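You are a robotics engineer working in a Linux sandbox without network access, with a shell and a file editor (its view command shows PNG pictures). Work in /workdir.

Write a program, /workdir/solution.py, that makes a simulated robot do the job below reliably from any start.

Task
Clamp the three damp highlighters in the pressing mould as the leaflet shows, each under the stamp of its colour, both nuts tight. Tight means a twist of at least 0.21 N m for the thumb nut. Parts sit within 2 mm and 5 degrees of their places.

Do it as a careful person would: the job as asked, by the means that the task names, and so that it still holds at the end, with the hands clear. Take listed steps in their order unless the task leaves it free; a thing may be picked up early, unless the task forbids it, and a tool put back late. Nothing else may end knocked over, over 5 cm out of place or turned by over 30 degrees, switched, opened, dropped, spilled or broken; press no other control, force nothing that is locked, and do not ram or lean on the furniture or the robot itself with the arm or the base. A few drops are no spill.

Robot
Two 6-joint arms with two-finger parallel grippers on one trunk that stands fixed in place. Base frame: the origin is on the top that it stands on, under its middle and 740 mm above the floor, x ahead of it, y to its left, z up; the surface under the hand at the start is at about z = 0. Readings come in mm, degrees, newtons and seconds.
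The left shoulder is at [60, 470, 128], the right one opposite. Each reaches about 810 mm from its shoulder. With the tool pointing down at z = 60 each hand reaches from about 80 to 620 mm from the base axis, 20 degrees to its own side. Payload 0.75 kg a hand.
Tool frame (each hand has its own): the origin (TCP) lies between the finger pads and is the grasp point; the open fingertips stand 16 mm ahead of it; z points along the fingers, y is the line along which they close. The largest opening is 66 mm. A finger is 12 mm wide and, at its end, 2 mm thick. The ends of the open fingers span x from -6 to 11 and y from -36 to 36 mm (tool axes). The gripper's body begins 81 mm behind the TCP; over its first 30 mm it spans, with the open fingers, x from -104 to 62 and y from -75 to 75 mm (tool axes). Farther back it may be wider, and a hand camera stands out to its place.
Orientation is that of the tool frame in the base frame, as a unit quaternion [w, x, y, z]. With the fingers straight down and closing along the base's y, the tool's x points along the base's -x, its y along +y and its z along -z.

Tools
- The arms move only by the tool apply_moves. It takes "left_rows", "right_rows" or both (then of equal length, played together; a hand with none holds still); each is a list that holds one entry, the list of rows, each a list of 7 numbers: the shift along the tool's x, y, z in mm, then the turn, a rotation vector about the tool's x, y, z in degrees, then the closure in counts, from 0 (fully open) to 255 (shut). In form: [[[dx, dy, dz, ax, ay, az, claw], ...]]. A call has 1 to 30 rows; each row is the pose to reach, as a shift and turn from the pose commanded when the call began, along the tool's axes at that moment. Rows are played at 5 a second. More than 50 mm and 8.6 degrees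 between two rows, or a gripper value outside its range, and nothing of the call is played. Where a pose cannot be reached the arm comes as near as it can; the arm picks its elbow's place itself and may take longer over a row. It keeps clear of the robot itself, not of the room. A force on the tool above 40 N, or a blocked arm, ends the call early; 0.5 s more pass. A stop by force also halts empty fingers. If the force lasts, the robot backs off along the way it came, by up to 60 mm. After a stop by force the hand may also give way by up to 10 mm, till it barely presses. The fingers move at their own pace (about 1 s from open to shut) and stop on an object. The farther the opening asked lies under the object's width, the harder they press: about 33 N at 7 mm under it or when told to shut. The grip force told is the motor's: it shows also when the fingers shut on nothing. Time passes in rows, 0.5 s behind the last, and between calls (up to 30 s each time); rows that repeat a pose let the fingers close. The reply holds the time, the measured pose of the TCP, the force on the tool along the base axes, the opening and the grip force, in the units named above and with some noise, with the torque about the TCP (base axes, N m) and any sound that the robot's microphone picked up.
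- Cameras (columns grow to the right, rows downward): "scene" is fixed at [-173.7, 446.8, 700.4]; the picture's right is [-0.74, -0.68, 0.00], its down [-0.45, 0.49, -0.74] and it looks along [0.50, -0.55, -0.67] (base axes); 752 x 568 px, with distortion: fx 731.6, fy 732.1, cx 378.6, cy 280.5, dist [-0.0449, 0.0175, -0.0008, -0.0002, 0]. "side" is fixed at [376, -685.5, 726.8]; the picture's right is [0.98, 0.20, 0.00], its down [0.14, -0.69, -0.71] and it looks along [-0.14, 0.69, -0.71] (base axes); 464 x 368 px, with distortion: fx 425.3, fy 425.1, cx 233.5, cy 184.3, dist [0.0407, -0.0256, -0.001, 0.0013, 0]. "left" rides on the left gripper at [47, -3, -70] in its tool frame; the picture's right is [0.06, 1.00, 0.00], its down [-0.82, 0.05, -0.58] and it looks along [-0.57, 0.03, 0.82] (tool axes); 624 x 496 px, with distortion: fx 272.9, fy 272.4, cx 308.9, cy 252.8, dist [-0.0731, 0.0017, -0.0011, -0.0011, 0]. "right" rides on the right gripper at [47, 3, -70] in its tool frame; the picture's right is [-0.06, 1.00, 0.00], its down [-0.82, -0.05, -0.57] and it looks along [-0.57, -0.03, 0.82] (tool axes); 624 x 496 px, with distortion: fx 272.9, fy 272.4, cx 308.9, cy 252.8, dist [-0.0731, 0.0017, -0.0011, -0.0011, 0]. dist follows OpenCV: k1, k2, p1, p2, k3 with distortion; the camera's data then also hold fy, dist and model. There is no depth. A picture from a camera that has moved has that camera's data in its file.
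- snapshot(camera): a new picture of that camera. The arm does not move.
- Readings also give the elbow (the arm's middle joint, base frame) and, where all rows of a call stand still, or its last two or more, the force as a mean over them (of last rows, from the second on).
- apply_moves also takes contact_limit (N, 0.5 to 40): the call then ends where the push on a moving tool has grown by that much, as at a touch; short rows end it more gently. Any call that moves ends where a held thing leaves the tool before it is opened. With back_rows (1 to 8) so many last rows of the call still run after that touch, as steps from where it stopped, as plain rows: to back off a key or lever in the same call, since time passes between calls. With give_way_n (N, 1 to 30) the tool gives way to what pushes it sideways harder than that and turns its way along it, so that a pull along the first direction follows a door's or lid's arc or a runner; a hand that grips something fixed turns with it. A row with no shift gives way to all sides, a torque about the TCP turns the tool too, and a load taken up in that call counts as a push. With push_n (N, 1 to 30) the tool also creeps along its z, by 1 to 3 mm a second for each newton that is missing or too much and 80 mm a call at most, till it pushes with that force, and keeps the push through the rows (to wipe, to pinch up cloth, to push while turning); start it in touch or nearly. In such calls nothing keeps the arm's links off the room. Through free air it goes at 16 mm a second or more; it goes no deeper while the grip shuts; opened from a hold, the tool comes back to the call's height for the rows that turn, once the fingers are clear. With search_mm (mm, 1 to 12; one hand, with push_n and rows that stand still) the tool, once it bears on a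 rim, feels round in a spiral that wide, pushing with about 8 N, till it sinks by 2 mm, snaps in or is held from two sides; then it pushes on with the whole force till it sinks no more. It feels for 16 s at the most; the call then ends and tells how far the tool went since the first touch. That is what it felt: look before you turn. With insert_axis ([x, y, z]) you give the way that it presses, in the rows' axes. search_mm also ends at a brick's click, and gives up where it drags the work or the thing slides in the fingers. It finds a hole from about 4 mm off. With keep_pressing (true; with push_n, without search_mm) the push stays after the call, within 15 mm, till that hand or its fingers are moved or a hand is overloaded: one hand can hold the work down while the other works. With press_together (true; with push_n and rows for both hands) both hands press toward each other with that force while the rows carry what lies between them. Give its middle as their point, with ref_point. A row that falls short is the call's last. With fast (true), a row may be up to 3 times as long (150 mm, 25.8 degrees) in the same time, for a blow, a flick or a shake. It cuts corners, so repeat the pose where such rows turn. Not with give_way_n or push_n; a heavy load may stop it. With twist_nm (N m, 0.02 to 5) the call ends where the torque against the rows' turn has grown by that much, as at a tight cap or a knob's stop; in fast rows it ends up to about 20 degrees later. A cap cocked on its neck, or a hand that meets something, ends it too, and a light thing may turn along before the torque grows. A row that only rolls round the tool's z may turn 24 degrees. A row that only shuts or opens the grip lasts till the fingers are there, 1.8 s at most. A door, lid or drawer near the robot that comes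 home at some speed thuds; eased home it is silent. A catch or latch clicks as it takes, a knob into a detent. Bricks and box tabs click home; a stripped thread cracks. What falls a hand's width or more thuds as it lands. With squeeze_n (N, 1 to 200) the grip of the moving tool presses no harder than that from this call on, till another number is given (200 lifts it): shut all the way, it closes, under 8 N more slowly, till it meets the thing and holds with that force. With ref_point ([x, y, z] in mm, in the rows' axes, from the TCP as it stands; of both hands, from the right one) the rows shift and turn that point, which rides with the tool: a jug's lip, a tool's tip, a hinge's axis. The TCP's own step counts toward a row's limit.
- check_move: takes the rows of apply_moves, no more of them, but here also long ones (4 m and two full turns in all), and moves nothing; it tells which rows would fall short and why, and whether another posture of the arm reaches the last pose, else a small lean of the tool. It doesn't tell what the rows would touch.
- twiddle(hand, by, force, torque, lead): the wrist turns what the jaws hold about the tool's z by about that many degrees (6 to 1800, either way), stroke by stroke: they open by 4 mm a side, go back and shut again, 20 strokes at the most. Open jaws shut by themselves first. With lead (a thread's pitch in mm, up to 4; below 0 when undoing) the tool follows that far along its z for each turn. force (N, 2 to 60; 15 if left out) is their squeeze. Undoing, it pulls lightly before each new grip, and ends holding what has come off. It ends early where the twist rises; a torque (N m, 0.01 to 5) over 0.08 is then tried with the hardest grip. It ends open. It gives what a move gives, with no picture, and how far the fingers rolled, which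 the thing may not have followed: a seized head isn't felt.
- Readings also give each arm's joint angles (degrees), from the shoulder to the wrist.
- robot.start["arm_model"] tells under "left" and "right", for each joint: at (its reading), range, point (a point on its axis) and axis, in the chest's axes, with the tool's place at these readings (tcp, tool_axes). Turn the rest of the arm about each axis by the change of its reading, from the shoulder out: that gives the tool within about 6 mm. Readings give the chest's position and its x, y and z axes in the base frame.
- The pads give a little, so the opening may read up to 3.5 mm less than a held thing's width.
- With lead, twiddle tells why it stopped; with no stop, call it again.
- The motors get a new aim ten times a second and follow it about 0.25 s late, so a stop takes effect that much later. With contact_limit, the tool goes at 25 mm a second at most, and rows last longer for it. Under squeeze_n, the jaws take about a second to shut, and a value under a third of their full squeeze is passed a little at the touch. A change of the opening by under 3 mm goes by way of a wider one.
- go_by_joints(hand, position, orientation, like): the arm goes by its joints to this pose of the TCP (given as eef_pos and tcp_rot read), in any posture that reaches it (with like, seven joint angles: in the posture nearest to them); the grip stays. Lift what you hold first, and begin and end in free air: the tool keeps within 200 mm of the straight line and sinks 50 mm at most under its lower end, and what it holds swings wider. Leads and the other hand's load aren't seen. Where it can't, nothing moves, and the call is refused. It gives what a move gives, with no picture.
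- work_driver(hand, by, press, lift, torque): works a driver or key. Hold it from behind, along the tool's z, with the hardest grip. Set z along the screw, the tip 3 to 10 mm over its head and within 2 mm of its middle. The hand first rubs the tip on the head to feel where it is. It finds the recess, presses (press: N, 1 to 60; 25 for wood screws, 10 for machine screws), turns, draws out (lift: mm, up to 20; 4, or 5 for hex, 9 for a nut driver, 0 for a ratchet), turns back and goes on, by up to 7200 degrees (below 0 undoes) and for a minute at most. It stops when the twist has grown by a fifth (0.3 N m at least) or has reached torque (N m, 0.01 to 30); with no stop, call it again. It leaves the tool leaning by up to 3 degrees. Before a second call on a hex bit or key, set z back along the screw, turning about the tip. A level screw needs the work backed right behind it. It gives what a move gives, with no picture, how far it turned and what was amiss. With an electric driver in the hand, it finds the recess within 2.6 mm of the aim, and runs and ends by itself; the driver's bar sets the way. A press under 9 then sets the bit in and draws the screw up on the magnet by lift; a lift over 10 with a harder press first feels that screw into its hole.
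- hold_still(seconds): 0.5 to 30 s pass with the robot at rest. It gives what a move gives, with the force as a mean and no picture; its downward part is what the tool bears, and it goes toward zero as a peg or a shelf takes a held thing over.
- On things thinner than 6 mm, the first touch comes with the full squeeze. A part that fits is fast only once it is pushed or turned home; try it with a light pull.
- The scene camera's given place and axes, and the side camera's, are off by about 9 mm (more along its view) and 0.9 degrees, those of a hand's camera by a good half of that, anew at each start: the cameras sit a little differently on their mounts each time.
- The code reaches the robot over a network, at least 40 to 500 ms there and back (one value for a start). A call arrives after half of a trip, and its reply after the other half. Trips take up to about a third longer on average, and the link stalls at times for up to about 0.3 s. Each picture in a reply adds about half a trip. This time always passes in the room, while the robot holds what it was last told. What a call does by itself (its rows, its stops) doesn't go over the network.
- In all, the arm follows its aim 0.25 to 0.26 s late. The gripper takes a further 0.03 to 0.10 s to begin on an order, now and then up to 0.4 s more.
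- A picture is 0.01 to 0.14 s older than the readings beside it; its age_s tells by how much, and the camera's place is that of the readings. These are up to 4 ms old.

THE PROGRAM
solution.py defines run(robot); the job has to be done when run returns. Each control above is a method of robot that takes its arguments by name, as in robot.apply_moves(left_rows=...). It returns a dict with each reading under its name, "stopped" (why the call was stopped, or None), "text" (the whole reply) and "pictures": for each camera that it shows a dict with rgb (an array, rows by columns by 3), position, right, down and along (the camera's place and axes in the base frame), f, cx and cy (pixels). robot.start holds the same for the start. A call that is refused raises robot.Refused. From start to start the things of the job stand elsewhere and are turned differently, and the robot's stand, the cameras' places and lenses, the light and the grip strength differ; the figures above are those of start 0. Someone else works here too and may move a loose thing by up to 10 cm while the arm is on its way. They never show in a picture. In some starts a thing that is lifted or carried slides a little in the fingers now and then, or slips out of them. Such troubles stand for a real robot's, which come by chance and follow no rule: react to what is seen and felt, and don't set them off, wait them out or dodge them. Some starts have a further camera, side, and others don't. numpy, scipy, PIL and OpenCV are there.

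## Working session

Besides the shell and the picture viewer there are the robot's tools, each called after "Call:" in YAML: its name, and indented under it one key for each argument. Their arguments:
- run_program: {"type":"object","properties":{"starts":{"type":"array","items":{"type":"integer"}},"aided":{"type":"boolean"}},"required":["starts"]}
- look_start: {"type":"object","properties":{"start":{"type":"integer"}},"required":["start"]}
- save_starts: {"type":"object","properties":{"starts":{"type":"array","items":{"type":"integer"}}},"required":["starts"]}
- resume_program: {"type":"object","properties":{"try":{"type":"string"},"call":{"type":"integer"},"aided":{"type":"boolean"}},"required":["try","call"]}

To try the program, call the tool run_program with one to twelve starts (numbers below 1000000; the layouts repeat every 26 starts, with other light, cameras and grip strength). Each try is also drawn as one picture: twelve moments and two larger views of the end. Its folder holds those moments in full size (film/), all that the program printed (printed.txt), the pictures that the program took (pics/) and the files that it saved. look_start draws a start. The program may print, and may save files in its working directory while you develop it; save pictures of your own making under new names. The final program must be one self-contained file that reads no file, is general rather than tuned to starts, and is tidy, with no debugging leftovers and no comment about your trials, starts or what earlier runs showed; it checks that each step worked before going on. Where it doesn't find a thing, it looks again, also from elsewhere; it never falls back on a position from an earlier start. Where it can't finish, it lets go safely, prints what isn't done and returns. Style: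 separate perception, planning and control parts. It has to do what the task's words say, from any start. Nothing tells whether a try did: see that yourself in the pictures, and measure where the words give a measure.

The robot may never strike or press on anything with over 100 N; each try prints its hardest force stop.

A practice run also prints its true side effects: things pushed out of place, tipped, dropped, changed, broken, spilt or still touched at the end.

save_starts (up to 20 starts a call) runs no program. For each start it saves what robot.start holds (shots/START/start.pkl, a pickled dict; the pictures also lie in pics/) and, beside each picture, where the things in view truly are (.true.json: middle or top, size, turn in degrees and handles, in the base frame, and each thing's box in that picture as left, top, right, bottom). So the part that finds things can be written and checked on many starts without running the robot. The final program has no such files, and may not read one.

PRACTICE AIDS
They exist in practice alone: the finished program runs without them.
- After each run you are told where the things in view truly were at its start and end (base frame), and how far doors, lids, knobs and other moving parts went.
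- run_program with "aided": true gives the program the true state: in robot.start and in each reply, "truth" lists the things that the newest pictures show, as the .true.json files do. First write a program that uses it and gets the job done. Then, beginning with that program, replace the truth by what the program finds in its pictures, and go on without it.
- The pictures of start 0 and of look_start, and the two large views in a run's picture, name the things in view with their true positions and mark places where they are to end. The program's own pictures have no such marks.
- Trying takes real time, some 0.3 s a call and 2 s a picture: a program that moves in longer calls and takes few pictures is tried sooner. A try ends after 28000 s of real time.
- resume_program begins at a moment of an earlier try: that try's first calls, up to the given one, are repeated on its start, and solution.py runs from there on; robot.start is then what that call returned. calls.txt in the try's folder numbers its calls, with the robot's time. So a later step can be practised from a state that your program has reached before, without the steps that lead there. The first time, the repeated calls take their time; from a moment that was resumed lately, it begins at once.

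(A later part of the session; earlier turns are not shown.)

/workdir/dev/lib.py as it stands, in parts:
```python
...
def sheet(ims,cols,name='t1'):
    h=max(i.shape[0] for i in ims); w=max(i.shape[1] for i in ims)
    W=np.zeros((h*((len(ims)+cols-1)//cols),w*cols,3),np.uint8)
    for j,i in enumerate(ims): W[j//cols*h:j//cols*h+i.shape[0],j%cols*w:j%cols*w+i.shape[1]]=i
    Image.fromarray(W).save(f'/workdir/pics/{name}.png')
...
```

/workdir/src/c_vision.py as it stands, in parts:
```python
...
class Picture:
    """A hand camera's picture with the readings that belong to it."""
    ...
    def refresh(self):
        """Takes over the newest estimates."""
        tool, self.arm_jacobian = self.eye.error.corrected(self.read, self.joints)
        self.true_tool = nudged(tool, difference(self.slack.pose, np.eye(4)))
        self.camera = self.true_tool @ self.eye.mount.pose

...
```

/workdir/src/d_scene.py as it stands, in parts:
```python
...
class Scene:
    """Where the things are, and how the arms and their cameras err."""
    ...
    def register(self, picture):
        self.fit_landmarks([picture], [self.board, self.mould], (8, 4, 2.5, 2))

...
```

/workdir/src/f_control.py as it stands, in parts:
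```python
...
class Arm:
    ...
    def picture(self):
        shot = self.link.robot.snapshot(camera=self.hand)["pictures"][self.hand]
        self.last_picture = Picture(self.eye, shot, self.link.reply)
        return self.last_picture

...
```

```bash
cd /workdir; grep -v '   move' runs/009_start4/trace.txt | sed -n '/STEP 3/,$p' | grep -v 'find\|choose' | cut -c1-330
```

```text
[83 136s] === STEP 3 guide plate cpu 26.56
[88 142s]  reloc guide plate 1.00 [416.3   8.    7.3] yaw 92.5 tilt [-0.2  0.2] in mould [-16.3 118.1  -0.7] | est-true [ 3.3  2.1 -0.7] ttilt 0 tz [8.0, 20.0]
[94 149s]  held guide plate 0.98 [ -3.7  -0.1 -18. ] yaw -0.4 tilt [6.9 0.2] w 55.60 | est-true [ 3.   2.1 -0.5] ttilt 1 tz [20.0, 34.0]
[96 153s]  held guide plate 0.95 [ -4.5  -0.1 -17.7] yaw -0.4 tilt [6.7 0.2] w 55.60 | est-true [3.4 2.9 1.2] ttilt 0 tz [97.0, 110.0]
[98 154s]  held guide plate 0.96 [ -4.5  -0.1 -17.7] yaw -0.4 tilt [6.8 0.3] w 55.60 | est-true [3.2 2.  0.8] ttilt 0 tz [86.0, 100.0]
[108 169s]  reloc guide plate 0.99 [298.3  -8.6  24.3] yaw -89.8 tilt [0.1 0.1] in mould [-0.   0.1 16.1] | est-true [3.3 1.4 0.3] ttilt 0 tz [24.0, 36.0]
[108 169s]  sunk [ 0.3  0.2  3.5 -0.3 -0.3 -0. ]
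[108 169s] === STEP 4 gold stamp cpu 28.69
[114 181s]  reloc gold stamp 0.60 [ 429.3 -152.1    9.5] yaw -0.1 tilt [-4.3 -2.4] in mould [143.9 130.5   1.5] | est-true [4.  2.2 1.4] ttilt 0 tz [8.0, 40.0]
[122 192s]  reloc gold stamp 0.85 [ 429.3 -152.3   11.8] yaw -0.1 tilt [-5.4 -3. ] in mould [144.2 130.4   3.8] | est-true [3.8 1.8 3.7] ttilt 0 tz [8.0, 40.0]
[127 198s]  held gold stamp 0.40 [ -3.6   0.2 -30.1] yaw 0.0 tilt [ 0.5 -0.4] w 20.80 | est-true [2.7 1.4 3. ] ttilt 0 tz [21.0, 54.0]
[129 204s]  held gold stamp 0.64 [ -3.7   0.4 -29.5] yaw 0.0 tilt [0.2 0.1] w 20.80 | est-true [ 1.9 -0.4  3. ] ttilt 6 tz [14.0, 52.0]
[131 205s]  held gold stamp 0.64 [ -3.7   0.4 -29.5] yaw 0.0 tilt [0.1 0.1] w 20.80 | est-true [1.8 0.1 2.9] ttilt 6 tz [8.0, 46.0]
[137 214s]  reloc gold stamp 0.80 [204.2  -5.8   8. ] yaw 75.2 tilt [-0.4 -0.3] in mould [ -3.  -93.9  -0.4] | est-true [ 3.1  2.1 -0. ] ttilt 0 tz [8.0, 40.0]
[137 214s]  sunk [ 0.3  1.   1.1  0.3 -0.1 -0.1]
[143 226s]  reloc gold stamp 0.38 [201.6   5.6   8.5] yaw 0.0 tilt [ 0.1 -0.4] in mould [-14.6 -96.6   0.1] | est-true [ 10.6 -45.6   0.5] ttilt 0 tz [8.0, 40.0]
[151 234s]  reloc gold stamp 0.79 [193.6  52.1  10.9] yaw 0.0 tilt [-0.1  0.3] in mould [ -61.2 -104.4    2.5] | est-true [2.6 1.2 2.9] ttilt 0 tz [8.0, 40.0]
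[158 243s]  held gold stamp 0.60 [ -2.8  -0.  -29.5] yaw -0.1 tilt [-1.7  0.2] w 20.70 | est-true [2.5 1.2 2.1] ttilt 0 tz [25.0, 58.0]
[160 246s]  held gold stamp 0.00 [ -2.4  -0.1 -29.1] yaw -0.1 tilt [-0.4  0.8] w 21.00 | est-true [ 5.3  1.2 16.4] ttilt 8 tz [32.0, 69.0]
[162 247s]  held gold stamp 0.00 [ -3.6  -0.4 -28.8] yaw -0.1 tilt [-0.7  0.8] w 20.60 | est-true [ 3.4  2.5 16. ] ttilt 3 tz [29.0, 63.0]
[171 258s]  reloc gold stamp 0.73 [300.4  43.2  32.3] yaw -59.9 tilt [-1.8  2.4] in mould [-52.    2.3  24. ] | est-true [2.9 0.9 3.2] ttilt 0 tz [29.0, 61.0]
[171 258s]  sunk [ 0.3 -1.5 -2.2 -0.2  0.  -0.1]
[171 258s] === STEP 5 rose stamp cpu 37.52
[177 268s]  reloc rose stamp 0.77 [ 285.2 -330.6    2.5] yaw 0.0 tilt [-0.2 -0.3] in mould [321.9 -14.6  -5.6] | est-true [4.2 0.3 2.5] ttilt 0 tz [0.0, 32.0]
[186 278s]  held rose stamp 0.32 [ -1.3  -0.3 -30.2] yaw 0.0 tilt [-1.8  0.8] w 20.60 | est-true [3.8 0.1 2.1] ttilt 1 tz [18.0, 51.0]
[188 285s]  held rose stamp 0.60 [ -1.6  -0.1 -30. ] yaw 0.0 tilt [-2.1  0.3] w 20.60 | est-true [2.6 0.6 2.6] ttilt 3 tz [41.0, 76.0]
[190 286s]  held rose stamp 0.64 [ -1.5  -0.1 -30.2] yaw 0.0 tilt [-2.1  0.2] w 20.60 | est-true [2.9 0.4 2.2] ttilt 2 tz [36.0, 70.0]
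[197 296s]  reloc rose stamp 0.76 [298.9  -7.2  30.9] yaw 60.1 tilt [1.  0.4] in mould [-1.4  0.4 22.8] | est-true [3.2 0.9 1.9] ttilt 0 tz [29.0, 62.0]
[197 296s]  sunk [ 0.2  1.5  1.3  0.6 -0.3 -0.2]
[197 296s] === STEP 6 bronze stamp cpu 39.89
[202 306s]  reloc bronze stamp 0.92 [ 146.6 -153.5    5.3] yaw 0.1 tilt [-11.8  -0.2] in mould [ 144.5 -152.7   -3.1] | est-true [3.3 1.4 0.9] ttilt 12 tz [-2.0, 42.0]
[207 313s]  held bronze stamp 0.48 [ -3.4  -0.1 -28.1] yaw -0.1 tilt [-2.5  0.3] w 20.80 | est-true [3.2 0.3 2.5] ttilt 12 tz [15.0, 58.0]
[209 317s]  held bronze stamp 0.60 [ -3.4  -0.2 -28.2] yaw -0.1 tilt [-2.4  0.6] w 20.80 | est-true [2.7 0.9 1.7] ttilt 3 tz [14.0, 48.0]
[211 318s]  held bronze stamp 0.60 [ -3.2  -0.2 -28.1] yaw -0.1 tilt [-2.9  0.7] w 20.80 | est-true [3.1 0.2 2.1] ttilt 3 tz [8.0, 42.0]
[216 325s]  reloc bronze stamp 0.92 [203.8  32.6   8.5] yaw 75.1 tilt [-0.7 -0.6] in mould [-41.4 -94.8   0.1] | est-true [3.5 1.5 0.5] ttilt 0 tz [8.0, 40.0]
[216 325s]  sunk [-0.2  0.4  1.2  0.4  0.1 -0.2]
[221 331s]  reloc bronze stamp 0.88 [203.6  32.6   8.5] yaw -0.0 tilt [-0.4 -0.5] in mould [-41.3 -95.    0.1] | est-true [3.5 1.5 0.5] ttilt 0 tz [8.0, 40.0]
[226 337s]  held bronze stamp 0.60 [ -4.    0.1 -28.4] yaw -0.3 tilt [-1.6  0.1] w 20.70 | est-true [2.9 0.5 2. ] ttilt 1 tz [19.0, 52.0]
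[228 341s]  held bronze stamp 0.60 [ -4.2  -0.  -28.4] yaw -0.3 tilt [-1.4  0.2] w 20.70 | est-true [3.7 0.7 2.3] ttilt 2 tz [49.0, 83.0]
[230 343s]  held bronze stamp 0.60 [ -4.2  -0.  -28.7] yaw -0.3 tilt [-1.3  0.2] w 20.70 | est-true [3.  1.4 2.2] ttilt 2 tz [37.0, 71.0]
[240 355s]  reloc bronze stamp 0.92 [300.2 -59.9  31.7] yaw 60.4 tilt [0.5 0.5] in mould [51.7  1.1 23.5] | est-true [3.3 1.2 2.7] ttilt 0 tz [29.0, 62.0]
[240 355s]  sunk [ 1.3  0.6  1.3  0.5 -0.2  0.1]
[240 355s] === STEP 7 clamp bar cpu 48.64
[245 364s]  reloc clamp bar 0.99 [119.4  -2.7  -0.3] yaw 91.7 tilt [-0.   0.1] in mould [  -6.3 -179.4   -8.7] | est-true [ 2.4  1.3 -0.3] ttilt 0 tz [0.0, 10.0]
[250 370s]  held clamp bar 0.99 [ -1.8   0.1 -18.3] yaw -0.0 tilt [-0.1 -0.8] w 25.80 | est-true [ 2.3  2.1 -0.4] ttilt 0 tz [12.0, 22.0]
[252 374s]  held clamp bar 1.00 [ -1.5   0.  -18.7] yaw 0.0 tilt [-0.4 -0.6] w 25.80 | est-true [ 3.7  2.5 -0.1] ttilt 1 tz [97.0, 109.0]
[254 376s]  held clamp bar 1.00 [ -1.4   0.  -18.7] yaw 0.0 tilt [-0.4 -0.7] w 25.80 | est-true [ 3.8  2.4 -0.1] ttilt 0 tz [88.0, 100.0]
[259 385s]  reloc clamp bar 1.00 [299.2  -6.2  60.7] yaw 90.0 tilt [-0.   0.3] in mould [-2.   0.3 52.6] | est-true [ 4.2  3.8 -0.3] ttilt 0 tz [61.0, 71.0]
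[259 385s]  sunk [-0.   1.  -1.   0.1 -0.2 -0.1]
[259 385s] === STEP 8 first nut cpu 53.37
[264 393s]  reloc first nut 0.92 [ 215.9 -279.3    5.7] yaw -0.0 tilt [-0.5 -0.2] in mould [270.7 -84.2  -2.5] | est-true [ 5.8  1.7 -2.8] ttilt 0 tz [8.0, 25.0]
[269 399s]  held first nut 0.66 [  0.9  -0.5 -19. ] yaw -0.1 tilt [-0.4  0.7] w 28.60 | est-true [ 6.3  2.4 -2.3] ttilt 1 tz [25.0, 42.0]
[271 403s]  held first nut 0.76 [  1.   -0.5 -19.1] yaw -0.0 tilt [-0.6  0.6] w 28.60 | est-true [ 4.3  2.9 -2.4] ttilt 2 tz [16.0, 34.0]
[273 404s]  held first nut 0.76 [  0.8  -0.5 -18.9] yaw -0.0 tilt [-0.5  0.4] w 28.60 | est-true [ 4.5  2.6 -2.1] ttilt 1 tz [11.0, 29.0]
[283 415s]  reloc first nut 1.00 [202.5  -9.2   6. ] yaw 75.4 tilt [0.1 0.7] in mould [  0.5 -96.2  -2.3] | est-true [ 3.5  1.9 -2.5] ttilt 0 tz [8.0, 25.0]
[283 415s]  sunk [-0.9  0.4 -1.1  0.3  0.1  0.1]
[289 427s]  reloc first nut 0.83 [202.3 -10.2   7.2] yaw -0.0 tilt [ 0.1 -0.3] in mould [  1.4 -96.5  -1.1] | est-true [ 3.3  0.8 -1.3] ttilt 0 tz [8.0, 25.0]
[296 435s]  held first nut 0.78 [  0.4  -0.2 -18.2] yaw 0.2 tilt [-0.3  0. ] w 28.40 | est-true [ 3.6 -0.1 -1.3] ttilt 0 tz [26.0, 43.0]
[298 439s]  held first nut 0.72 [  0.6  -0.2 -18.3] yaw 0.2 tilt [-0.8  0. ] w 28.40 | est-true [ 4.1  1.1 -0.8] ttilt 1 tz [102.0, 120.0]
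[300 441s]  held first nut 0.72 [  0.7  -0.2 -18.5] yaw 0.2 tilt [-0.8 -0.1] w 28.40 | est-true [ 4.2  0.9 -1. ] ttilt 1 tz [88.0, 106.0]
[308 448s] reply twiddle None | fingers rolled: 870.0 strokes: 6
[309 522s] reply twiddle None | fingers rolled: 413.0 strokes: 5
[310 598s] reply twiddle None | fingers rolled: 830.0 strokes: 6
[313 667s]  reloc first nut 0.78 [294.2  81.5  68.8] yaw 157.4 tilt [-2.   0.8] in mould [-89.8  -4.3  60.7] | est-true [ 2.9  2.6 -2.7] ttilt 0 tz [72.0, 89.0]
[313 667s]  sunk [ 0.1 -0.2 -3.9 -0.3 -0.1 -0.1]
[313 667s] === STEP 9 second nut cpu 57.75
[320 683s]  reloc second nut 0.89 [ 372.2 -385.    -1. ] yaw 0.0 tilt [0.4 0. ] in mould [377.2  71.4  -8.8] | est-true [ 5.2  1.  -1.5] ttilt 0 tz [0.0, 17.0]
[329 693s]  held second nut 0.70 [  1.5   1.  -16.5] yaw -0.0 tilt [-0.6 -2.3] w 28.00 | est-true [4.9 1.8 0.4] ttilt 1 tz [18.0, 35.0]
[331 699s]  held second nut 0.72 [  0.9   0.9 -16.1] yaw -0.0 tilt [ 0.3 -2.2] w 28.00 | est-true [3.3 0.5 1. ] ttilt 4 tz [94.0, 113.0]
[333 700s]  held second nut 0.76 [  0.8   0.9 -16.1] yaw -0.0 tilt [ 0.7 -1.9] w 28.00 | est-true [3.7 1.1 0.8] ttilt 3 tz [84.0, 103.0]
[341 708s] reply twiddle None | fingers rolled: 710.0 strokes: 5
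[342 772s] reply twiddle None | fingers rolled: 900.0 strokes: 6
[343 836s] reply twiddle the twist at the wrist rose to the torque asked for | fingers rolled: 541.0 strokes: 7 stopped: the twist at the wrist rose to the torque asked for
[346 908s]  reloc second nut 0.58 [296.6 -97.   76.8] yaw 54.2 tilt [3.7 4. ] in mould [88.8 -2.9 68.7] | est-true [ 2.1 -1.4  6.3] ttilt 0 tz [71.0, 88.0]
[346 908s]  sunk [-0.6  1.  -5.  -0.  -0.  -0.1]
[347 912s] cpu 58.86
```

View /workdir/runs/009_start4/film.png

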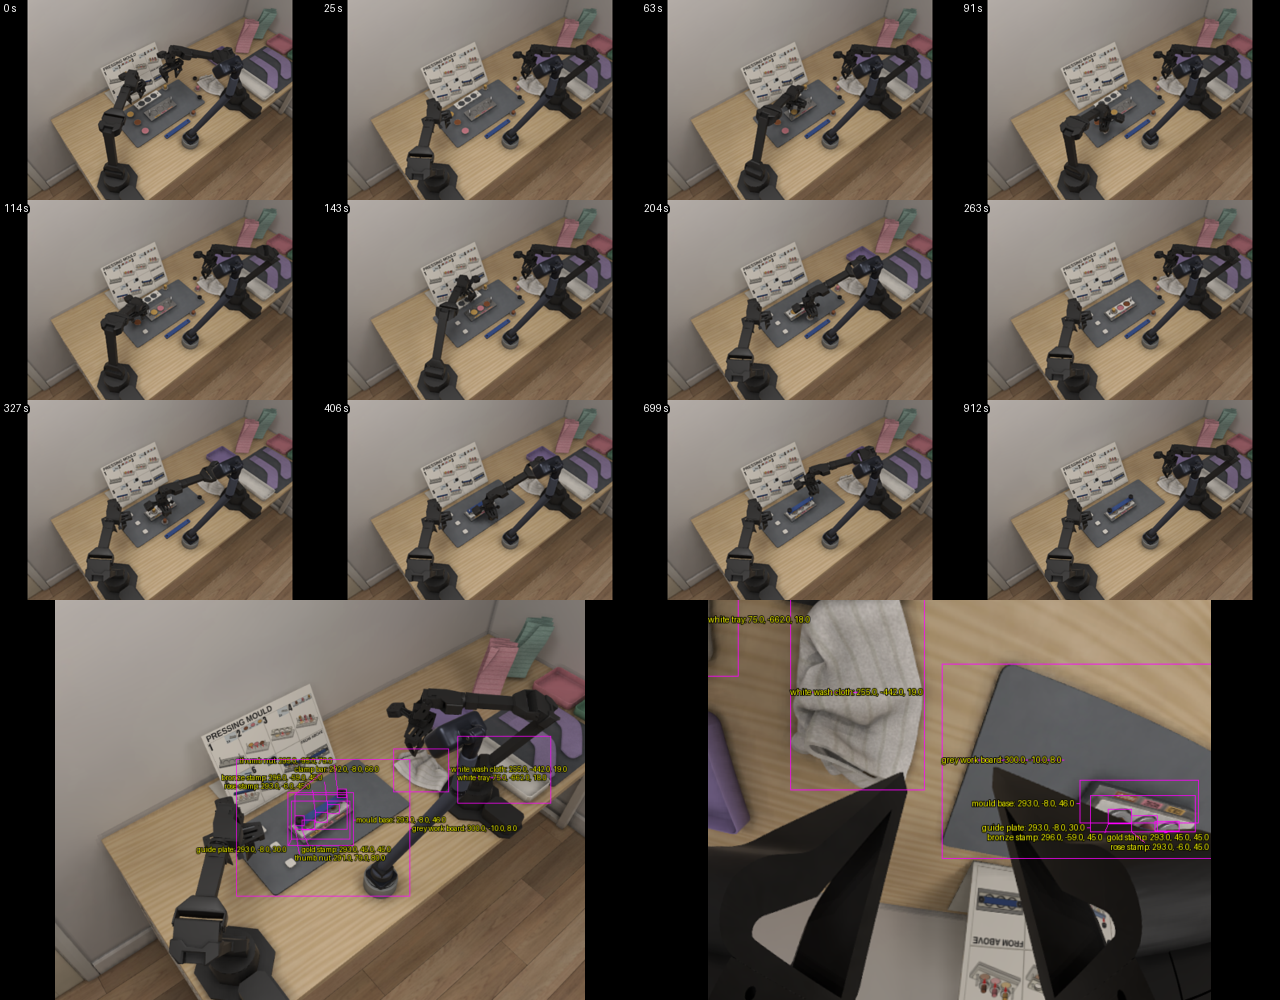

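```bash
cd /workdir; f(){ grep -v '   move' runs/009_start$1/trace.txt | sed -n "/STEP $2/,/STEP $3/p" | cut -c1-200 | sed 's/est-true//; s/ttilt/tt/'; }; echo S0; f 0 2 4; echo S3; f 3 3 4;  echo S7; f 7 5 6; f 7 7 x | grep -v 'find\|choose'
```

```text
S0
[62 113s] === STEP 2 bronze pan cpu 25.31
[62 113s] choose bronze pan left lean 8 spot None
[65 120s] find bronze pan [304.6 169.   16.4] yaw 0.0 tilt [ 0.4 -0. ] |  [4.6 1.  1.4] tt 0 tz [15.0, 23.0]
[67 122s]  reloc bronze pan 1.00 [304.9 169.1  15.5] yaw 0.0 tilt [-0.1  0. ] in mould [-178.3    5.1    7.3] |  [4.9 1.1 0.5] tt 0 tz [15.0, 23.0]
[74 132s]  held bronze pan 1.00 [ -2.6  -0.  -17.1] yaw -0.1 tilt [7.9 0.2] w 42.90 |  [4.5 1.3 0.1] tt 0 tz [33.0, 41.0]
[76 139s]  held bronze pan 1.00 [ -2.9  -0.1 -17.1] yaw -0.1 tilt [8.5 0.3] w 42.90 |  [5.6 1.5 0.4] tt 1 tz [29.0, 38.0]
[78 141s]  held bronze pan 1.00 [ -2.8  -0.  -17.2] yaw -0.1 tilt [8.3 0.2] w 42.90 |  [5.3 1.7 0.4] tt 1 tz [25.0, 33.0]
[88 154s]  reloc bronze pan 1.00 [296.1 -63.9  24.2] yaw -60.3 tilt [4.1 2.3] in mould [54.8 -4.1 16.1] |  [5.4 1.3 1.2] tt 5 tz [21.0, 33.0]
[88 154s]  sunk [ 0.4 -1.7  3.3 -1.  -0.1 -0.4]
[88 154s] === STEP 3 guide plate cpu 28.52
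[88 154s] choose guide plate right lean 7 spot None
[92 166s] find guide plate [405.3  -8.8   8.2] yaw 90.2 tilt [-0.4  0. ] |  [5.2 1.2 0.2] tt 0 tz [8.0, 20.0]
[94 168s]  reloc guide plate 0.94 [405.3  -9.    8.4] yaw 90.2 tilt [-0.3 -0. ] in mould [  0.  105.1   0.5] |  [5.3 1.  0.4] tt 0 tz [8.0, 20.0]
[99 175s]  held guide plate 0.98 [ -3.5  -0.  -19.9] yaw 0.2 tilt [ 6.8 -0. ] w 55.50 |  [ 5.9  0.6 -0.2] tt 1 tz [14.0, 28.0]
[101 179s]  held guide plate 0.87 [ -4.2   0.  -19.7] yaw 0.2 tilt [ 6.7 -0.1] w 55.50 |  [ 5.1 -0.   0.3] tt 0 tz [100.0, 113.0]
[103 181s]  held guide plate 0.92 [ -4.1   0.  -19.8] yaw 0.2 tilt [ 6.7 -0.1] w 55.50 |  [5.5 0.1 1.1] tt 0 tz [89.0, 102.0]
[113 199s]  reloc guide plate 0.92 [300.   -9.8  29.4] yaw 90.1 tilt [2.5 2. ] in mould [ 0.3  0.  21.3] |  [5.2 0.5 0.4] tt 4 tz [24.0, 46.0]
[113 199s]  sunk [ 0.3  0.7  4.9  0.4  0.  -0.1]
[113 199s] === STEP 4 gold stamp cpu 30.93
S3
[94 156s] === STEP 3 guide plate cpu 31.29
[94 156s] choose guide plate right lean 7 spot None
[98 166s] find guide plate [402.   -8.9   8. ] yaw 90.3 tilt [-0.5 -0.1] |  [2.  1.1 0. ] tt 0 tz [8.0, 20.0]
[100 168s]  reloc guide plate 0.99 [401.7  -8.9   8.3] yaw 90.3 tilt [-0.4 -0.1] in mould [  0.3 105.1   0.3] |  [1.6 1.1 0.3] tt 0 tz [8.0, 20.0]
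[108 177s]  held guide plate 0.98 [ -3.8  -0.  -17.9] yaw -0.3 tilt [ 7.2 -0.2] w 55.30 |  [ 2.1  0.6 -0.1] tt 1 tz [15.0, 30.0]
[110 180s]  held guide plate 0.88 [ -4.5   0.  -17.7] yaw -0.3 tilt [ 7.  -0.4] w 55.30 |  [ 1.2 -0.1  0.4] tt 0 tz [99.0, 113.0]
[112 182s]  held guide plate 0.90 [ -4.4   0.  -17.7] yaw -0.3 tilt [ 7.  -0.5] w 55.30 |  [1.5 0.6 0.8] tt 0 tz [87.0, 101.0]
[122 198s]  reloc guide plate 0.16 [303.2   0.   49.4] yaw 89.8 tilt [-2.6 -2.1] in mould [-9.   6.7 41.2] |  [-13.1   1.8   3.3] tt 66 tz [24.0, 80.0]
[122 198s]  sunk [ 5.6  8.9 26.   3.5 -1.8 -0.1]
[122 198s] === STEP 4 gold stamp cpu 33.82
S7
[147 223s] === STEP 5 rose stamp cpu 32.34
[147 223s] choose rose stamp right lean 0 spot None
[150 230s] find rose stamp [ 172.8 -270.9    8.5] yaw 0.0 tilt [ 0.8 -0.5] |  [-6.  -0.   0.4] tt 0 tz [8.0, 40.0]
[152 232s]  reloc rose stamp 0.78 [ 171.7 -272.4   12.8] yaw -0.0 tilt [ 0.8 -1.1] in mould [ 261.9 -117.     4.3] |  [-7.1 -1.7  4.8] tt 0 tz [8.0, 40.0]
[159 239s]  held rose stamp 0.60 [ -4.1  -0.2 -32.2] yaw -0.6 tilt [-1.2  0.5] w 20.90 |  [-6.5 -2.1  3.4] tt 0 tz [24.0, 56.0]
[161 245s]  held rose stamp 0.24 [ -6.9   0.2 -32.3] yaw -0.6 tilt [-5.7  0.4] w 20.80 |  [-0.9  0.4 -1.4] tt 68 tz [23.0, 89.0]
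[163 246s]  held rose stamp 0.20 [ -7.6   0.  -32.9] yaw -0.6 tilt [-4.3  0.1] w 20.80 |  [-1.7 -0.1 -1.9] tt 71 tz [23.0, 89.0]
[173 258s]  reloc rose stamp 0.00 [293.  -12.3  26.4] yaw 59.1 tilt [-0.2 -0. ] in mould [ 0.1  0.6 18.3] |  [-8.  -6.3 -3.6] tt 115 tz [14.0, 78.0]
[173 258s]  sunk [ 0.6 -0.1 -3.7  0.1 -0.3 -0.1]
[173 258s] === STEP 6 bronze stamp cpu 34.69
[200 293s] === STEP 7 clamp bar cpu 37.25
[205 298s]  reloc clamp bar 1.00 [192.1 -10.7   7.9] yaw 89.2 tilt [-0.   0.2] in mould [   0.1 -100.3   -0.4] |  [-2.9 -0.7 -0.1] tt 0 tz [8.0, 18.0]
[211 305s]  held clamp bar 1.00 [ -2.5  -0.1 -17.3] yaw -0.2 tilt [-0.1  1.5] w 25.40 |  [-3.2 -0.8  0.3] tt 0 tz [23.0, 34.0]
[213 309s]  held clamp bar 1.00 [ -2.3  -0.1 -17.6] yaw -0.1 tilt [-0.3  1.3] w 25.40 |  [-2.5 -1.1 -0. ] tt 2 tz [96.0, 108.0]
[215 310s]  held clamp bar 0.99 [ -2.4  -0.1 -17.5] yaw -0.2 tilt [-0.2  1.3] w 25.40 |  [-2.4 -1.5  0.5] tt 1 tz [86.0, 97.0]
[225 322s]  reloc clamp bar 0.98 [292.2  -8.8  70.8] yaw 89.5 tilt [-1.2  0.3] in mould [-3.1 -0.3 62.8] |  [-2.9  1.2 -0.2] tt 11 tz [67.0, 86.0]
[225 322s]  sunk [ 0.4  1.1  8.9  0.9 -0.3 -0. ]
[225 322s] === STEP 8 first nut cpu 39.58
[230 329s]  reloc first nut 0.92 [ 320.6 -158.     7.2] yaw 0.0 tilt [0.  0.2] in mould [145.7  30.1  -0.9] |  [-4.4 -2.  -1.3] tt 0 tz [8.0, 25.0]
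[239 339s]  held first nut 0.64 [ -0.7   0.9 -19.9] yaw -0.1 tilt [ 0.6 -1.5] w 28.70 |  [-4.7 -1.  -1.3] tt 0 tz [23.0, 40.0]
[241 344s]  held first nut 0.74 [ -1.    0.5 -19.9] yaw -0.1 tilt [ 0.7 -1.4] w 28.70 |  [-3.  -0.3 -1.3] tt 2 tz [22.0, 40.0]
[243 345s]  held first nut 0.72 [ -0.9   0.4 -20. ] yaw -0.1 tilt [ 0.1 -0.9] w 28.70 |  [-3.5 -1.  -0.9] tt 2 tz [9.0, 27.0]
[253 356s]  reloc first nut 0.98 [196.9 -51.1   5.8] yaw 74.3 tilt [0.1 0.1] in mould [ 40.4 -95.   -2.4] |  [-3.1 -1.  -2.7] tt 0 tz [8.0, 25.0]
[253 356s]  sunk [ 0.  -0.6 -1.2  0.   0.   0.1]
[259 368s]  reloc first nut 0.92 [197.  -51.7   7.1] yaw -0.0 tilt [ 0.1 -0.4] in mould [ 41.  -94.9  -1.1] |  [-3.  -1.8 -1.4] tt 0 tz [8.0, 25.0]
[264 374s]  held first nut 0.17 [  1.3   2.7 -18.3] yaw 0.2 tilt [-0.2 -0.4] w 28.20 |  [-0.4 -1.4 -1.1] tt 1 tz [20.0, 38.0]
[266 378s]  held first nut 0.17 [  1.    2.4 -18.6] yaw 0.2 tilt [ 0.2 -0.8] w 28.20 |  [ 0.8 -3.  -0.8] tt 1 tz [102.0, 120.0]
[268 380s]  held first nut 0.90 [  1.8   1.  -19. ] yaw 0.1 tilt [ 0.  -3.8] w 28.20 |  [-1.2 -3.8 -1. ] tt 1 tz [89.0, 106.0]
[274 385s] reply twiddle it turns too hard, or the strokes slip, at about 0.25 N m | fingers rolled: 147.0 strokes: 4 stopped: it turns too hard, or the strokes slip, at about 0.25 N m
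[275 422s] reply twiddle the twist at the wrist rose to the torque asked for | fingers rolled: 43.0 strokes: 2 stopped: the twist at the wrist rose to the torque asked for
[276 438s] reply twiddle the twist at the wrist rose to the torque asked for | fingers rolled: 7.0 strokes: 2 stopped: the twist at the wrist rose to the torque asked for
[279 455s]  reloc first nut 0.98 [285.6  77.2  73.4] yaw -106.5 tilt [0.5 0.6] in mould [-89.1  -8.3  65.4] |  [-2.3 -3.7 -5.1] tt 0 tz [79.0, 96.0]
[279 455s]  sunk [-0.5 -0.5 -2.7 -0.1 -0.2 -0.1]
[279 455s] === STEP 9 second nut cpu 45.13
[285 467s]  reloc second nut 0.88 [ 388.9 -216.9    7.5] yaw 0.0 tilt [0.2 0.2] in mould [203.5  99.   -0.5] |  [-5.1 -2.9 -1. ] tt 0 tz [8.0, 25.0]
[292 475s]  held second nut 0.70 [ -0.7   0.1 -18.2] yaw 0.1 tilt [0.1 0.3] w 28.80 |  [-5.1 -3.  -0.2] tt 0 tz [27.0, 44.0]
[294 479s]  held second nut 0.70 [ -0.7   0.1 -18.2] yaw 0.1 tilt [-0.1  0.4] w 28.80 |  [-3.6 -2.  -0.6] tt 0 tz [96.0, 114.0]
[296 480s]  held second nut 0.72 [ -0.7   0.1 -18.1] yaw 0.1 tilt [0.  0.1] w 28.80 |  [-3.2 -2.  -1. ] tt 0 tz [87.0, 104.0]
[304 487s] reply twiddle the grip shut on nothing | fingers rolled: 720.0 strokes: 5 stopped: the grip shut on nothing
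[305 562s] reply twiddle the jaws are shut, and hold nothing | fingers rolled: 0.0 strokes: 0 stopped: the jaws are shut, and hold nothing
[306 564s] reply twiddle the jaws are shut, and hold nothing | fingers rolled: 0.0 strokes: 0 stopped: the jaws are shut, and hold nothing
[309 569s]  reloc second nut 0.30 [297.1 -96.7 102.7] yaw 85.6 tilt [-0.9 -2. ] in mould [84.6  5.4 94.6] |  [12.  -1.  19.2] tt 6 tz [81.0, 102.0]
[309 569s]  sunk [-0.1  0.4 -0.7  0.2 -0.2 -0.2]
[310 574s] cpu 45.90
```

```bash
cd /workdir; for s in 0 3 5; do echo S$s; grep 'twiddle' runs/009_start$s/trace.txt | cut -c1-250; done; python3 - <<'EOF'
import pickle
st,log=pickle.load(open('runs/009_start4/log.pkl','rb'))
for i,(n,kw,r) in enumerate(log):
    if n=='twiddle':
        print(i,[ (k,r[k]) for k in r if k.startswith('right') and k not in('right_elbow',)])
        last=r
print(last['text']); print([k for k in last])
EOF
```

```text
S0
[275 465s] reply twiddle None | fingers rolled: 510.0 strokes: 8
[276 534s] reply twiddle None | fingers rolled: 900.0 strokes: 6
[277 601s] reply twiddle None | fingers rolled: 910.0 strokes: 6
[302 708s] reply twiddle None | fingers rolled: 688.0 strokes: 5
[303 786s] reply twiddle None | fingers rolled: 710.0 strokes: 6
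[304 861s] reply twiddle the grip shut on nothing | fingers rolled: 200.0 strokes: 3 stopped: the grip shut on nothing
S3
[276 421s] reply twiddle None | fingers rolled: 880.0 strokes: 6
[277 493s] reply twiddle None | fingers rolled: 167.0 strokes: 4
[278 560s] reply twiddle None | fingers rolled: 534.0 strokes: 7
[307 710s] reply twiddle None | fingers rolled: 700.0 strokes: 5
[308 773s] reply twiddle None | fingers rolled: 720.0 strokes: 5
[309 837s] reply twiddle None | fingers rolled: 890.0 strokes: 6
S5
[233 354s] reply twiddle None | fingers rolled: 570.0 strokes: 8
[234 417s] reply twiddle the grip shut on nothing | fingers rolled: 208.0 strokes: 4 stopped: the grip shut on nothing
[235 475s] reply twiddle the jaws are shut, and hold nothing | fingers rolled: 0.0 strokes: 0 stopped: the jaws are shut, and hold nothing
[263 517s] reply twiddle None | fingers rolled: 870.0 strokes: 6
[264 578s] reply twiddle None | fingers rolled: 900.0 strokes: 6
[265 641s] reply twiddle the twist at the wrist rose to the torque asked for | fingers rolled: 593.0 strokes: 6 stopped: the twist at the wrist rose to the torque asked for
307 [('right_eef_pos', [211.7, -339.0, 203.7]), ('right_tcp_rot', [0.003, -0.174, 0.985, -0.002]), ('right_contact_force', [0.7, 0.2, -0.1]), ('right_mean force', [0.17, 0.29, -0.08]), ('right_moment', [0.0, 0.02, -0.01]), ('right_gripper_width', 37.6), ('right_grip_force', 0.0), ('right_joint angles', [41.2, -30.3, 0.0, 122.9, -0.3, 87.2, 21.1])]
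308 [('right_eef_pos', [211.7, -339.0, 203.9]), ('right_tcp_rot', [0.004, -0.174, 0.985, -0.001]), ('right_contact_force', [0.6, -0.7, -0.1]), ('right_mean force', [0.06, -0.08, -0.07]), ('right_moment', [-0.01, -0.01, -0.01]), ('right_gripper_width', 37.6), ('right_grip_force', 0.1), ('right_joint angles', [41.2, -30.4, 0.0, 122.9, -0.3, 87.2, 21.2])]
309 [('right_eef_pos', [211.6, -339.0, 204.0]), ('right_tcp_rot', [0.004, -0.174, 0.985, -0.001]), ('right_contact_force', [0.6, -1.2, 0.7]), ('right_mean force', [0.04, -0.13, -0.06]), ('right_moment', [0.0, 0.0, -0.01]), ('right_gripper_width', 37.6), ('right_grip_force', 0.1), ('right_joint angles', [41.2, -30.4, 0.0, 122.9, -0.3, 87.2, 21.2])]
340 [('right_eef_pos', [296.6, -98.4, 98.9]), ('right_tcp_rot', [0.024, 0.747, 0.664, -0.013]), ('right_contact_force', [-1.5, -3.4, -0.4]), ('right_mean force', [-0.93, -1.98, -1.7]), ('right_moment', [0.09, -0.07, -0.02]), ('right_gripper_width', 65.4), ('right_grip_force', 0.1), ('right_joint angles', [58.5, 20.7, 0.0, 86.6, -2.3, 74.9, 155.9])]
341 [('right_eef_pos', [296.4, -99.8, 94.4]), ('right_tcp_rot', [0.024, 0.732, 0.681, -0.019]), ('right_contact_force', [-0.7, -0.3, -0.1]), ('right_mean force', [-0.11, -0.37, -0.88]), ('right_moment', [0.02, 0.0, -0.03]), ('right_gripper_width', 44.4), ('right_grip_force', 0.0), ('right_joint angles', [58.4, 21.1, 0.0, 86.9, -2.1, 74.8, 153.1])]
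342 [('right_eef_pos', [297.2, -99.9, 94.4]), ('right_tcp_rot', [-0.016, -0.457, 0.889, -0.03]), ('right_contact_force', [0.3, 1.3, 0.1]), ('right_mean force', [0.3, 0.22, 0.19]), ('right_moment', [-0.1, 0.06, 0.0]), ('right_gripper_width', 44.5), ('right_grip_force', 0.1), ('right_joint angles', [58.2, 21.6, 0.0, 86.2, -2.0, 75.7, 4.4])]
time_s: 905.0
left_eef_pos: [213.8, 333.2, 204.3]
left_tcp_rot: [0.008, 0.204, 0.979, -0.007]
left_contact_force: [-0.5, 0.9, -0.4]
left_mean force: [0.07, 0.04, 0.07]
left_moment: [-0.02, -0.02, -0.04]
left_gripper_width: 37.4
left_grip_force: 0.1
left_joint angles: [41.5, -29.9, 0.0, 122.6, 0.2, 86.2, 17.9]
left_elbow: [-11.0, 535.7, 415.3]
right_eef_pos: [297.2, -99.9, 94.4]
right_tcp_rot: [-0.016, -0.457, 0.889, -0.03]
right_contact_force: [0.3, 1.3, 0.1]
right_mean force: [0.3, 0.22, 0.19]
right_moment: [-0.1, 0.06, 0.0]
right_gripper_width: 44.5
right_grip_force: 0.1
right_joint angles: [58.2, 21.6, 0.0, 86.2, -2.0, 75.7, 4.4]
right_elbow: [147.2, -328.0, 387.8]
chest position: [0.0, 0.2, 127.9]
chest axes: [[1.0, 0.0, 0.0], [0.0, 1.0, 0.0], [0.0, 0.0, 1.0]]
fingers rolled: 541.0
strokes: 7
stopped: the twist at the wrist rose to the torque asked for
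['stopped', 'text', 'time_s', 'left_eef_pos', 'left_tcp_rot', 'left_contact_force', 'left_mean force', 'left_moment', 'left_gripper_width', 'left_grip_force', 'left_joint angles', 'left_elbow', 'right_eef_pos', 'right_tcp_rot', 'right_contact_force', 'right_mean force', 'right_moment', 'right_gripper_width', 'right_grip_force', 'right_joint angles', 'right_elbow', 'chest position', 'chest axes', 'fingers rolled', 'strokes', 'truth', 'pictures']
```

```bash
cd /workdir; cat > dev/lg.py <<'EOF'
exec(open('/workdir/dev/lib.py').read())
_C={}
def load(run):
    if run not in _C:
        _C.clear(); st,log=pickle.load(open(f'/workdir/runs/{run}/log.pkl','rb')); _C[run]=st,log,pickle.load(open(f'/workdir/runs/{run}/ck.pkl','rb'))
    return _C[run]
def rgb_of(run,n):
    r=load(run)[1][n-1][2]; h,p=list(r['pictures'].items())[0]; return cv2.imdecode(p['rgb'],1)
def scene_at(run,n):
    st,log,ck=load(run); d=max([c for c in ck.values() if c['n']<=n] or [ck[0]],key=lambda c:c['n']); s=Scene(st)
    for t in [s.board,s.mould,s.leaflet]+s.parts: t.pose=None if d['things'][t.name] is None else d['things'][t.name].copy()
    s.estimate.covariance=d['cov'].copy()
    for h,e in s.eyes.items(): e.error.values,e.mount.pose,e.grey=[x.copy() for x in d['eyes'][h]]
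    return s
def pic_at(run,n,s=None,reg=True):
    st,log,ck=load(run); s=s or scene_at(run,n); name,kw,r=log[n-1]; assert name=='snapshot',name
    h=kw['camera']; p=dict(r['pictures'][h]); p['rgb']=cv2.imdecode(p['rgb'],1)
    prev=next(l[2] for l in log[n-2::-1] if l[0]!='snapshot' and isinstance(l[2],dict))
    pic=Picture(s.eyes[h],p,prev)
    if reg: s.register(pic); pic.refresh()
    return s,pic,r.get('truth')
def crop(im,c,r,sc):
    x,y=int(c[0]),int(c[1]); im=cv2.copyMakeBorder(im,r,r,r,r,cv2.BORDER_CONSTANT); return cv2.resize(im[y:y+2*r,x:x+2*r],None,fx=sc,fy=sc,interpolation=cv2.INTER_CUBIC)
def label(im,t):
    im=np.ascontiguousarray(im); cv2.putText(im,str(t),(4,14),0,0.5,(255,255,0),1,cv2.LINE_AA); return im
EOF
cat > dev/v.py <<'EOF'
exec(open('/workdir/dev/lg.py').read())
ims=[]
for a in sys.argv[2:]:
    run,ns=a.split(':')
    for n in ns.split(','):
        im=rgb_of(run,int(n)); ims.append(label(np.clip(im[0:330,110:510]*1.25,0,255).astype(np.uint8),f'{run[-7:]} {n}'))
sheet(ims,int(sys.argv[1]))
EOF
python3 dev/v.py 3 009_start4:114,127,158,160,162,171 009_start7:159,161,173; awk -F'[][ ]' '$2>=76 && $2<=88' runs/009_start0/trace.txt | cut -c1-160;  awk -F'[][ ]' '$2>=156 && $2<=161' runs/009_start7/trace.txt | cut -c1-160; awk -F'[][ ]' '$2>=112 && $2<=122' runs/009_start3/trace.txt | cut -c1-160
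```

```text
[76 139s]  held bronze pan 1.00 [ -2.9  -0.1 -17.1] yaw -0.1 tilt [8.5 0.3] w 42.90 | est-true [5.6 1.5 0.4] ttilt 1 tz [29.0, 38.0]
[77 141s]    move left 1 [300.4 -61.4  45.8] err [ 0.7 -1.3 -3.   0.   0.4  0.1] F [4.2, -8.3, 0.5]
[78 141s]  held bronze pan 1.00 [ -2.8  -0.  -17.2] yaw -0.1 tilt [8.3 0.2] w 42.90 | est-true [5.3 1.7 0.4] ttilt 1 tz [25.0, 33.0]
[79 143s]    move left 1 [300.4 -61.4  43.9] err [ 0.3  0.1 -1.  -0.1 -0.2 -0. ] F [2.8, -7.2, -1.1]
[80 144s]    move left 1 [300.4 -61.4  43.9] err [-1.2  0.5  0.1  0.4 -0.1 -0.3] F [-1.0, -0.2, -1.6]
[81 145s]    move left 1 [300.4 -61.4  43.9] err [ 1.5 -2.   2.2 -0.8  0.1  0.3] F [2.7, -7.0, 0.4]
[82 146s]    move left 1 [300.4 -61.4  43.9] err [-0.3  1.6  1.4  0.4  0.2  0. ] F [3.7, -7.1, -0.4]
[83 147s]    move left 1 [300.4 -61.4  43.9] err [-0.4  1.   0.5  0.2 -0.2 -0. ] F [1.3, -2.1, -1.1]
[84 148s]    move left 1 [300.4 -61.4  43.9] err [ 0.1 -2.2  3.3 -0.5 -0.2 -0. ] F [-1.3, 3.2, -2.1]
[85 150s]    move left 5 [300.4 -61.4  34.5] err [ 0.4 -1.4  8.3 -1.  -0.1 -0.4] F [-0.9, 2.5, 17.9]
[87 154s]    move left 5 [294.4 -66.2  85.3] err [-0.8  1.6 -7.1  0.7  0.5 -0.1] F [0.8, -1.6, -3.3]
[88 154s]  reloc bronze pan 1.00 [296.1 -63.9  24.2] yaw -60.3 tilt [4.1 2.3] in mould [54.8 -4.1 16.1] | est-true [5.4 1.3 1.2] ttilt 5 tz [21.0, 33.0]
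[88 154s]  sunk [ 0.4 -1.7  3.3 -1.  -0.1 -0.4]
[88 154s] === STEP 3 guide plate cpu 28.52
[88 154s] choose guide plate right lean 7 spot None
[156 237s]    move right 1 [ 173.6 -270.4   42.8] err [ 0.7  1.2  0.3  0.1 -0.1  0.4] F [-0.5, -1.2, -0.2]
[158 239s]    move right 2 [ 173.6 -270.4   56.8] err [-0.  -0.4  2.8  0.7 -0.5  0.2] F [-0.9, 0.5, -3.9]
[159 239s]  held rose stamp 0.60 [ -4.1  -0.2 -32.2] yaw -0.6 tilt [-1.2  0.5] w 20.90 | est-true [-6.5 -2.1  3.4] ttilt 0 tz [24.0, 56.0]
[160 245s]    move right 24 [294.9  -7.9  82.7] err [  0.3  -1.7 -12.3  -1.3   0.9  -0.4] F [-2.9, -6.3, -1.2]
[161 245s]  held rose stamp 0.24 [ -6.9   0.2 -32.3] yaw -0.6 tilt [-5.7  0.4] w 20.80 | est-true [-0.9  0.4 -1.4] ttilt 68 tz [23.0, 89.0]
[112 182s]  held guide plate 0.90 [ -4.4   0.  -17.7] yaw -0.3 tilt [ 7.  -0.5] w 55.30 | est-true [1.5 0.6 0.8] ttilt 0 tz [87.0, 101.0]
[113 183s]    move right 1 [296.5  -6.8 104.3] err [0.2 0.5 1.4 0.1 0.1 0.2] F [0.2, 0.0, 1.1]
[114 184s]    move right 1 [296.5  -6.8 104.3] err [-0.4  0.7 -1.4  0.1 -0.  -0.3] F [0.9, 0.8, 1.0]
[115 185s]    move right 1 [296.5  -6.8 104.3] err [-0.4 -0.7 -1.1 -0.1  0.2  0.2] F [-2.7, -5.4, -2.8]
[116 186s]    move right 1 [296.5  -6.8 104.3] err [-0.1 -0.9 -0.9 -0.2  0.1 -0.3] F [-1.6, -4.9, -1.9]
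[117 187s]    move right 1 [296.5  -6.8 104.3] err [-0.1  0.6  1.4 -0.  -0.  -0.2] F [-3.7, -6.4, -2.7]
[118 188s]    move right 1 [296.5  -6.8 104.3] err [0.  1.5 1.5 0.3 0.1 0.5] F [0.9, 1.8, 0.7]
[119 194s]    move right 27 [296.5  -6.8  37.7] err [ 5.   7.8 31.1  3.5 -1.8 -0.1] F [-1.5, -3.5, 29.1]
[121 198s]    move right 6 [299.   -5.5  89.8] err [ 1.6 -0.5 -0.4  0.1 -0.2 -0.2] F [-0.2, -1.4, -2.9]
[122 198s]  reloc guide plate 0.16 [303.2   0.   49.4] yaw 89.8 tilt [-2.6 -2.1] in mould [-9.   6.7 41.2] | est-true [-13.1   1.8   3.3] ttilt 66 tz [24.0, 80.
[122 198s]  sunk [ 5.6  8.9 26.   3.5 -1.8 -0.1]
[122 198s] === STEP 4 gold stamp cpu 33.82
[122 198s] choose gold stamp left lean 0 spot None
```

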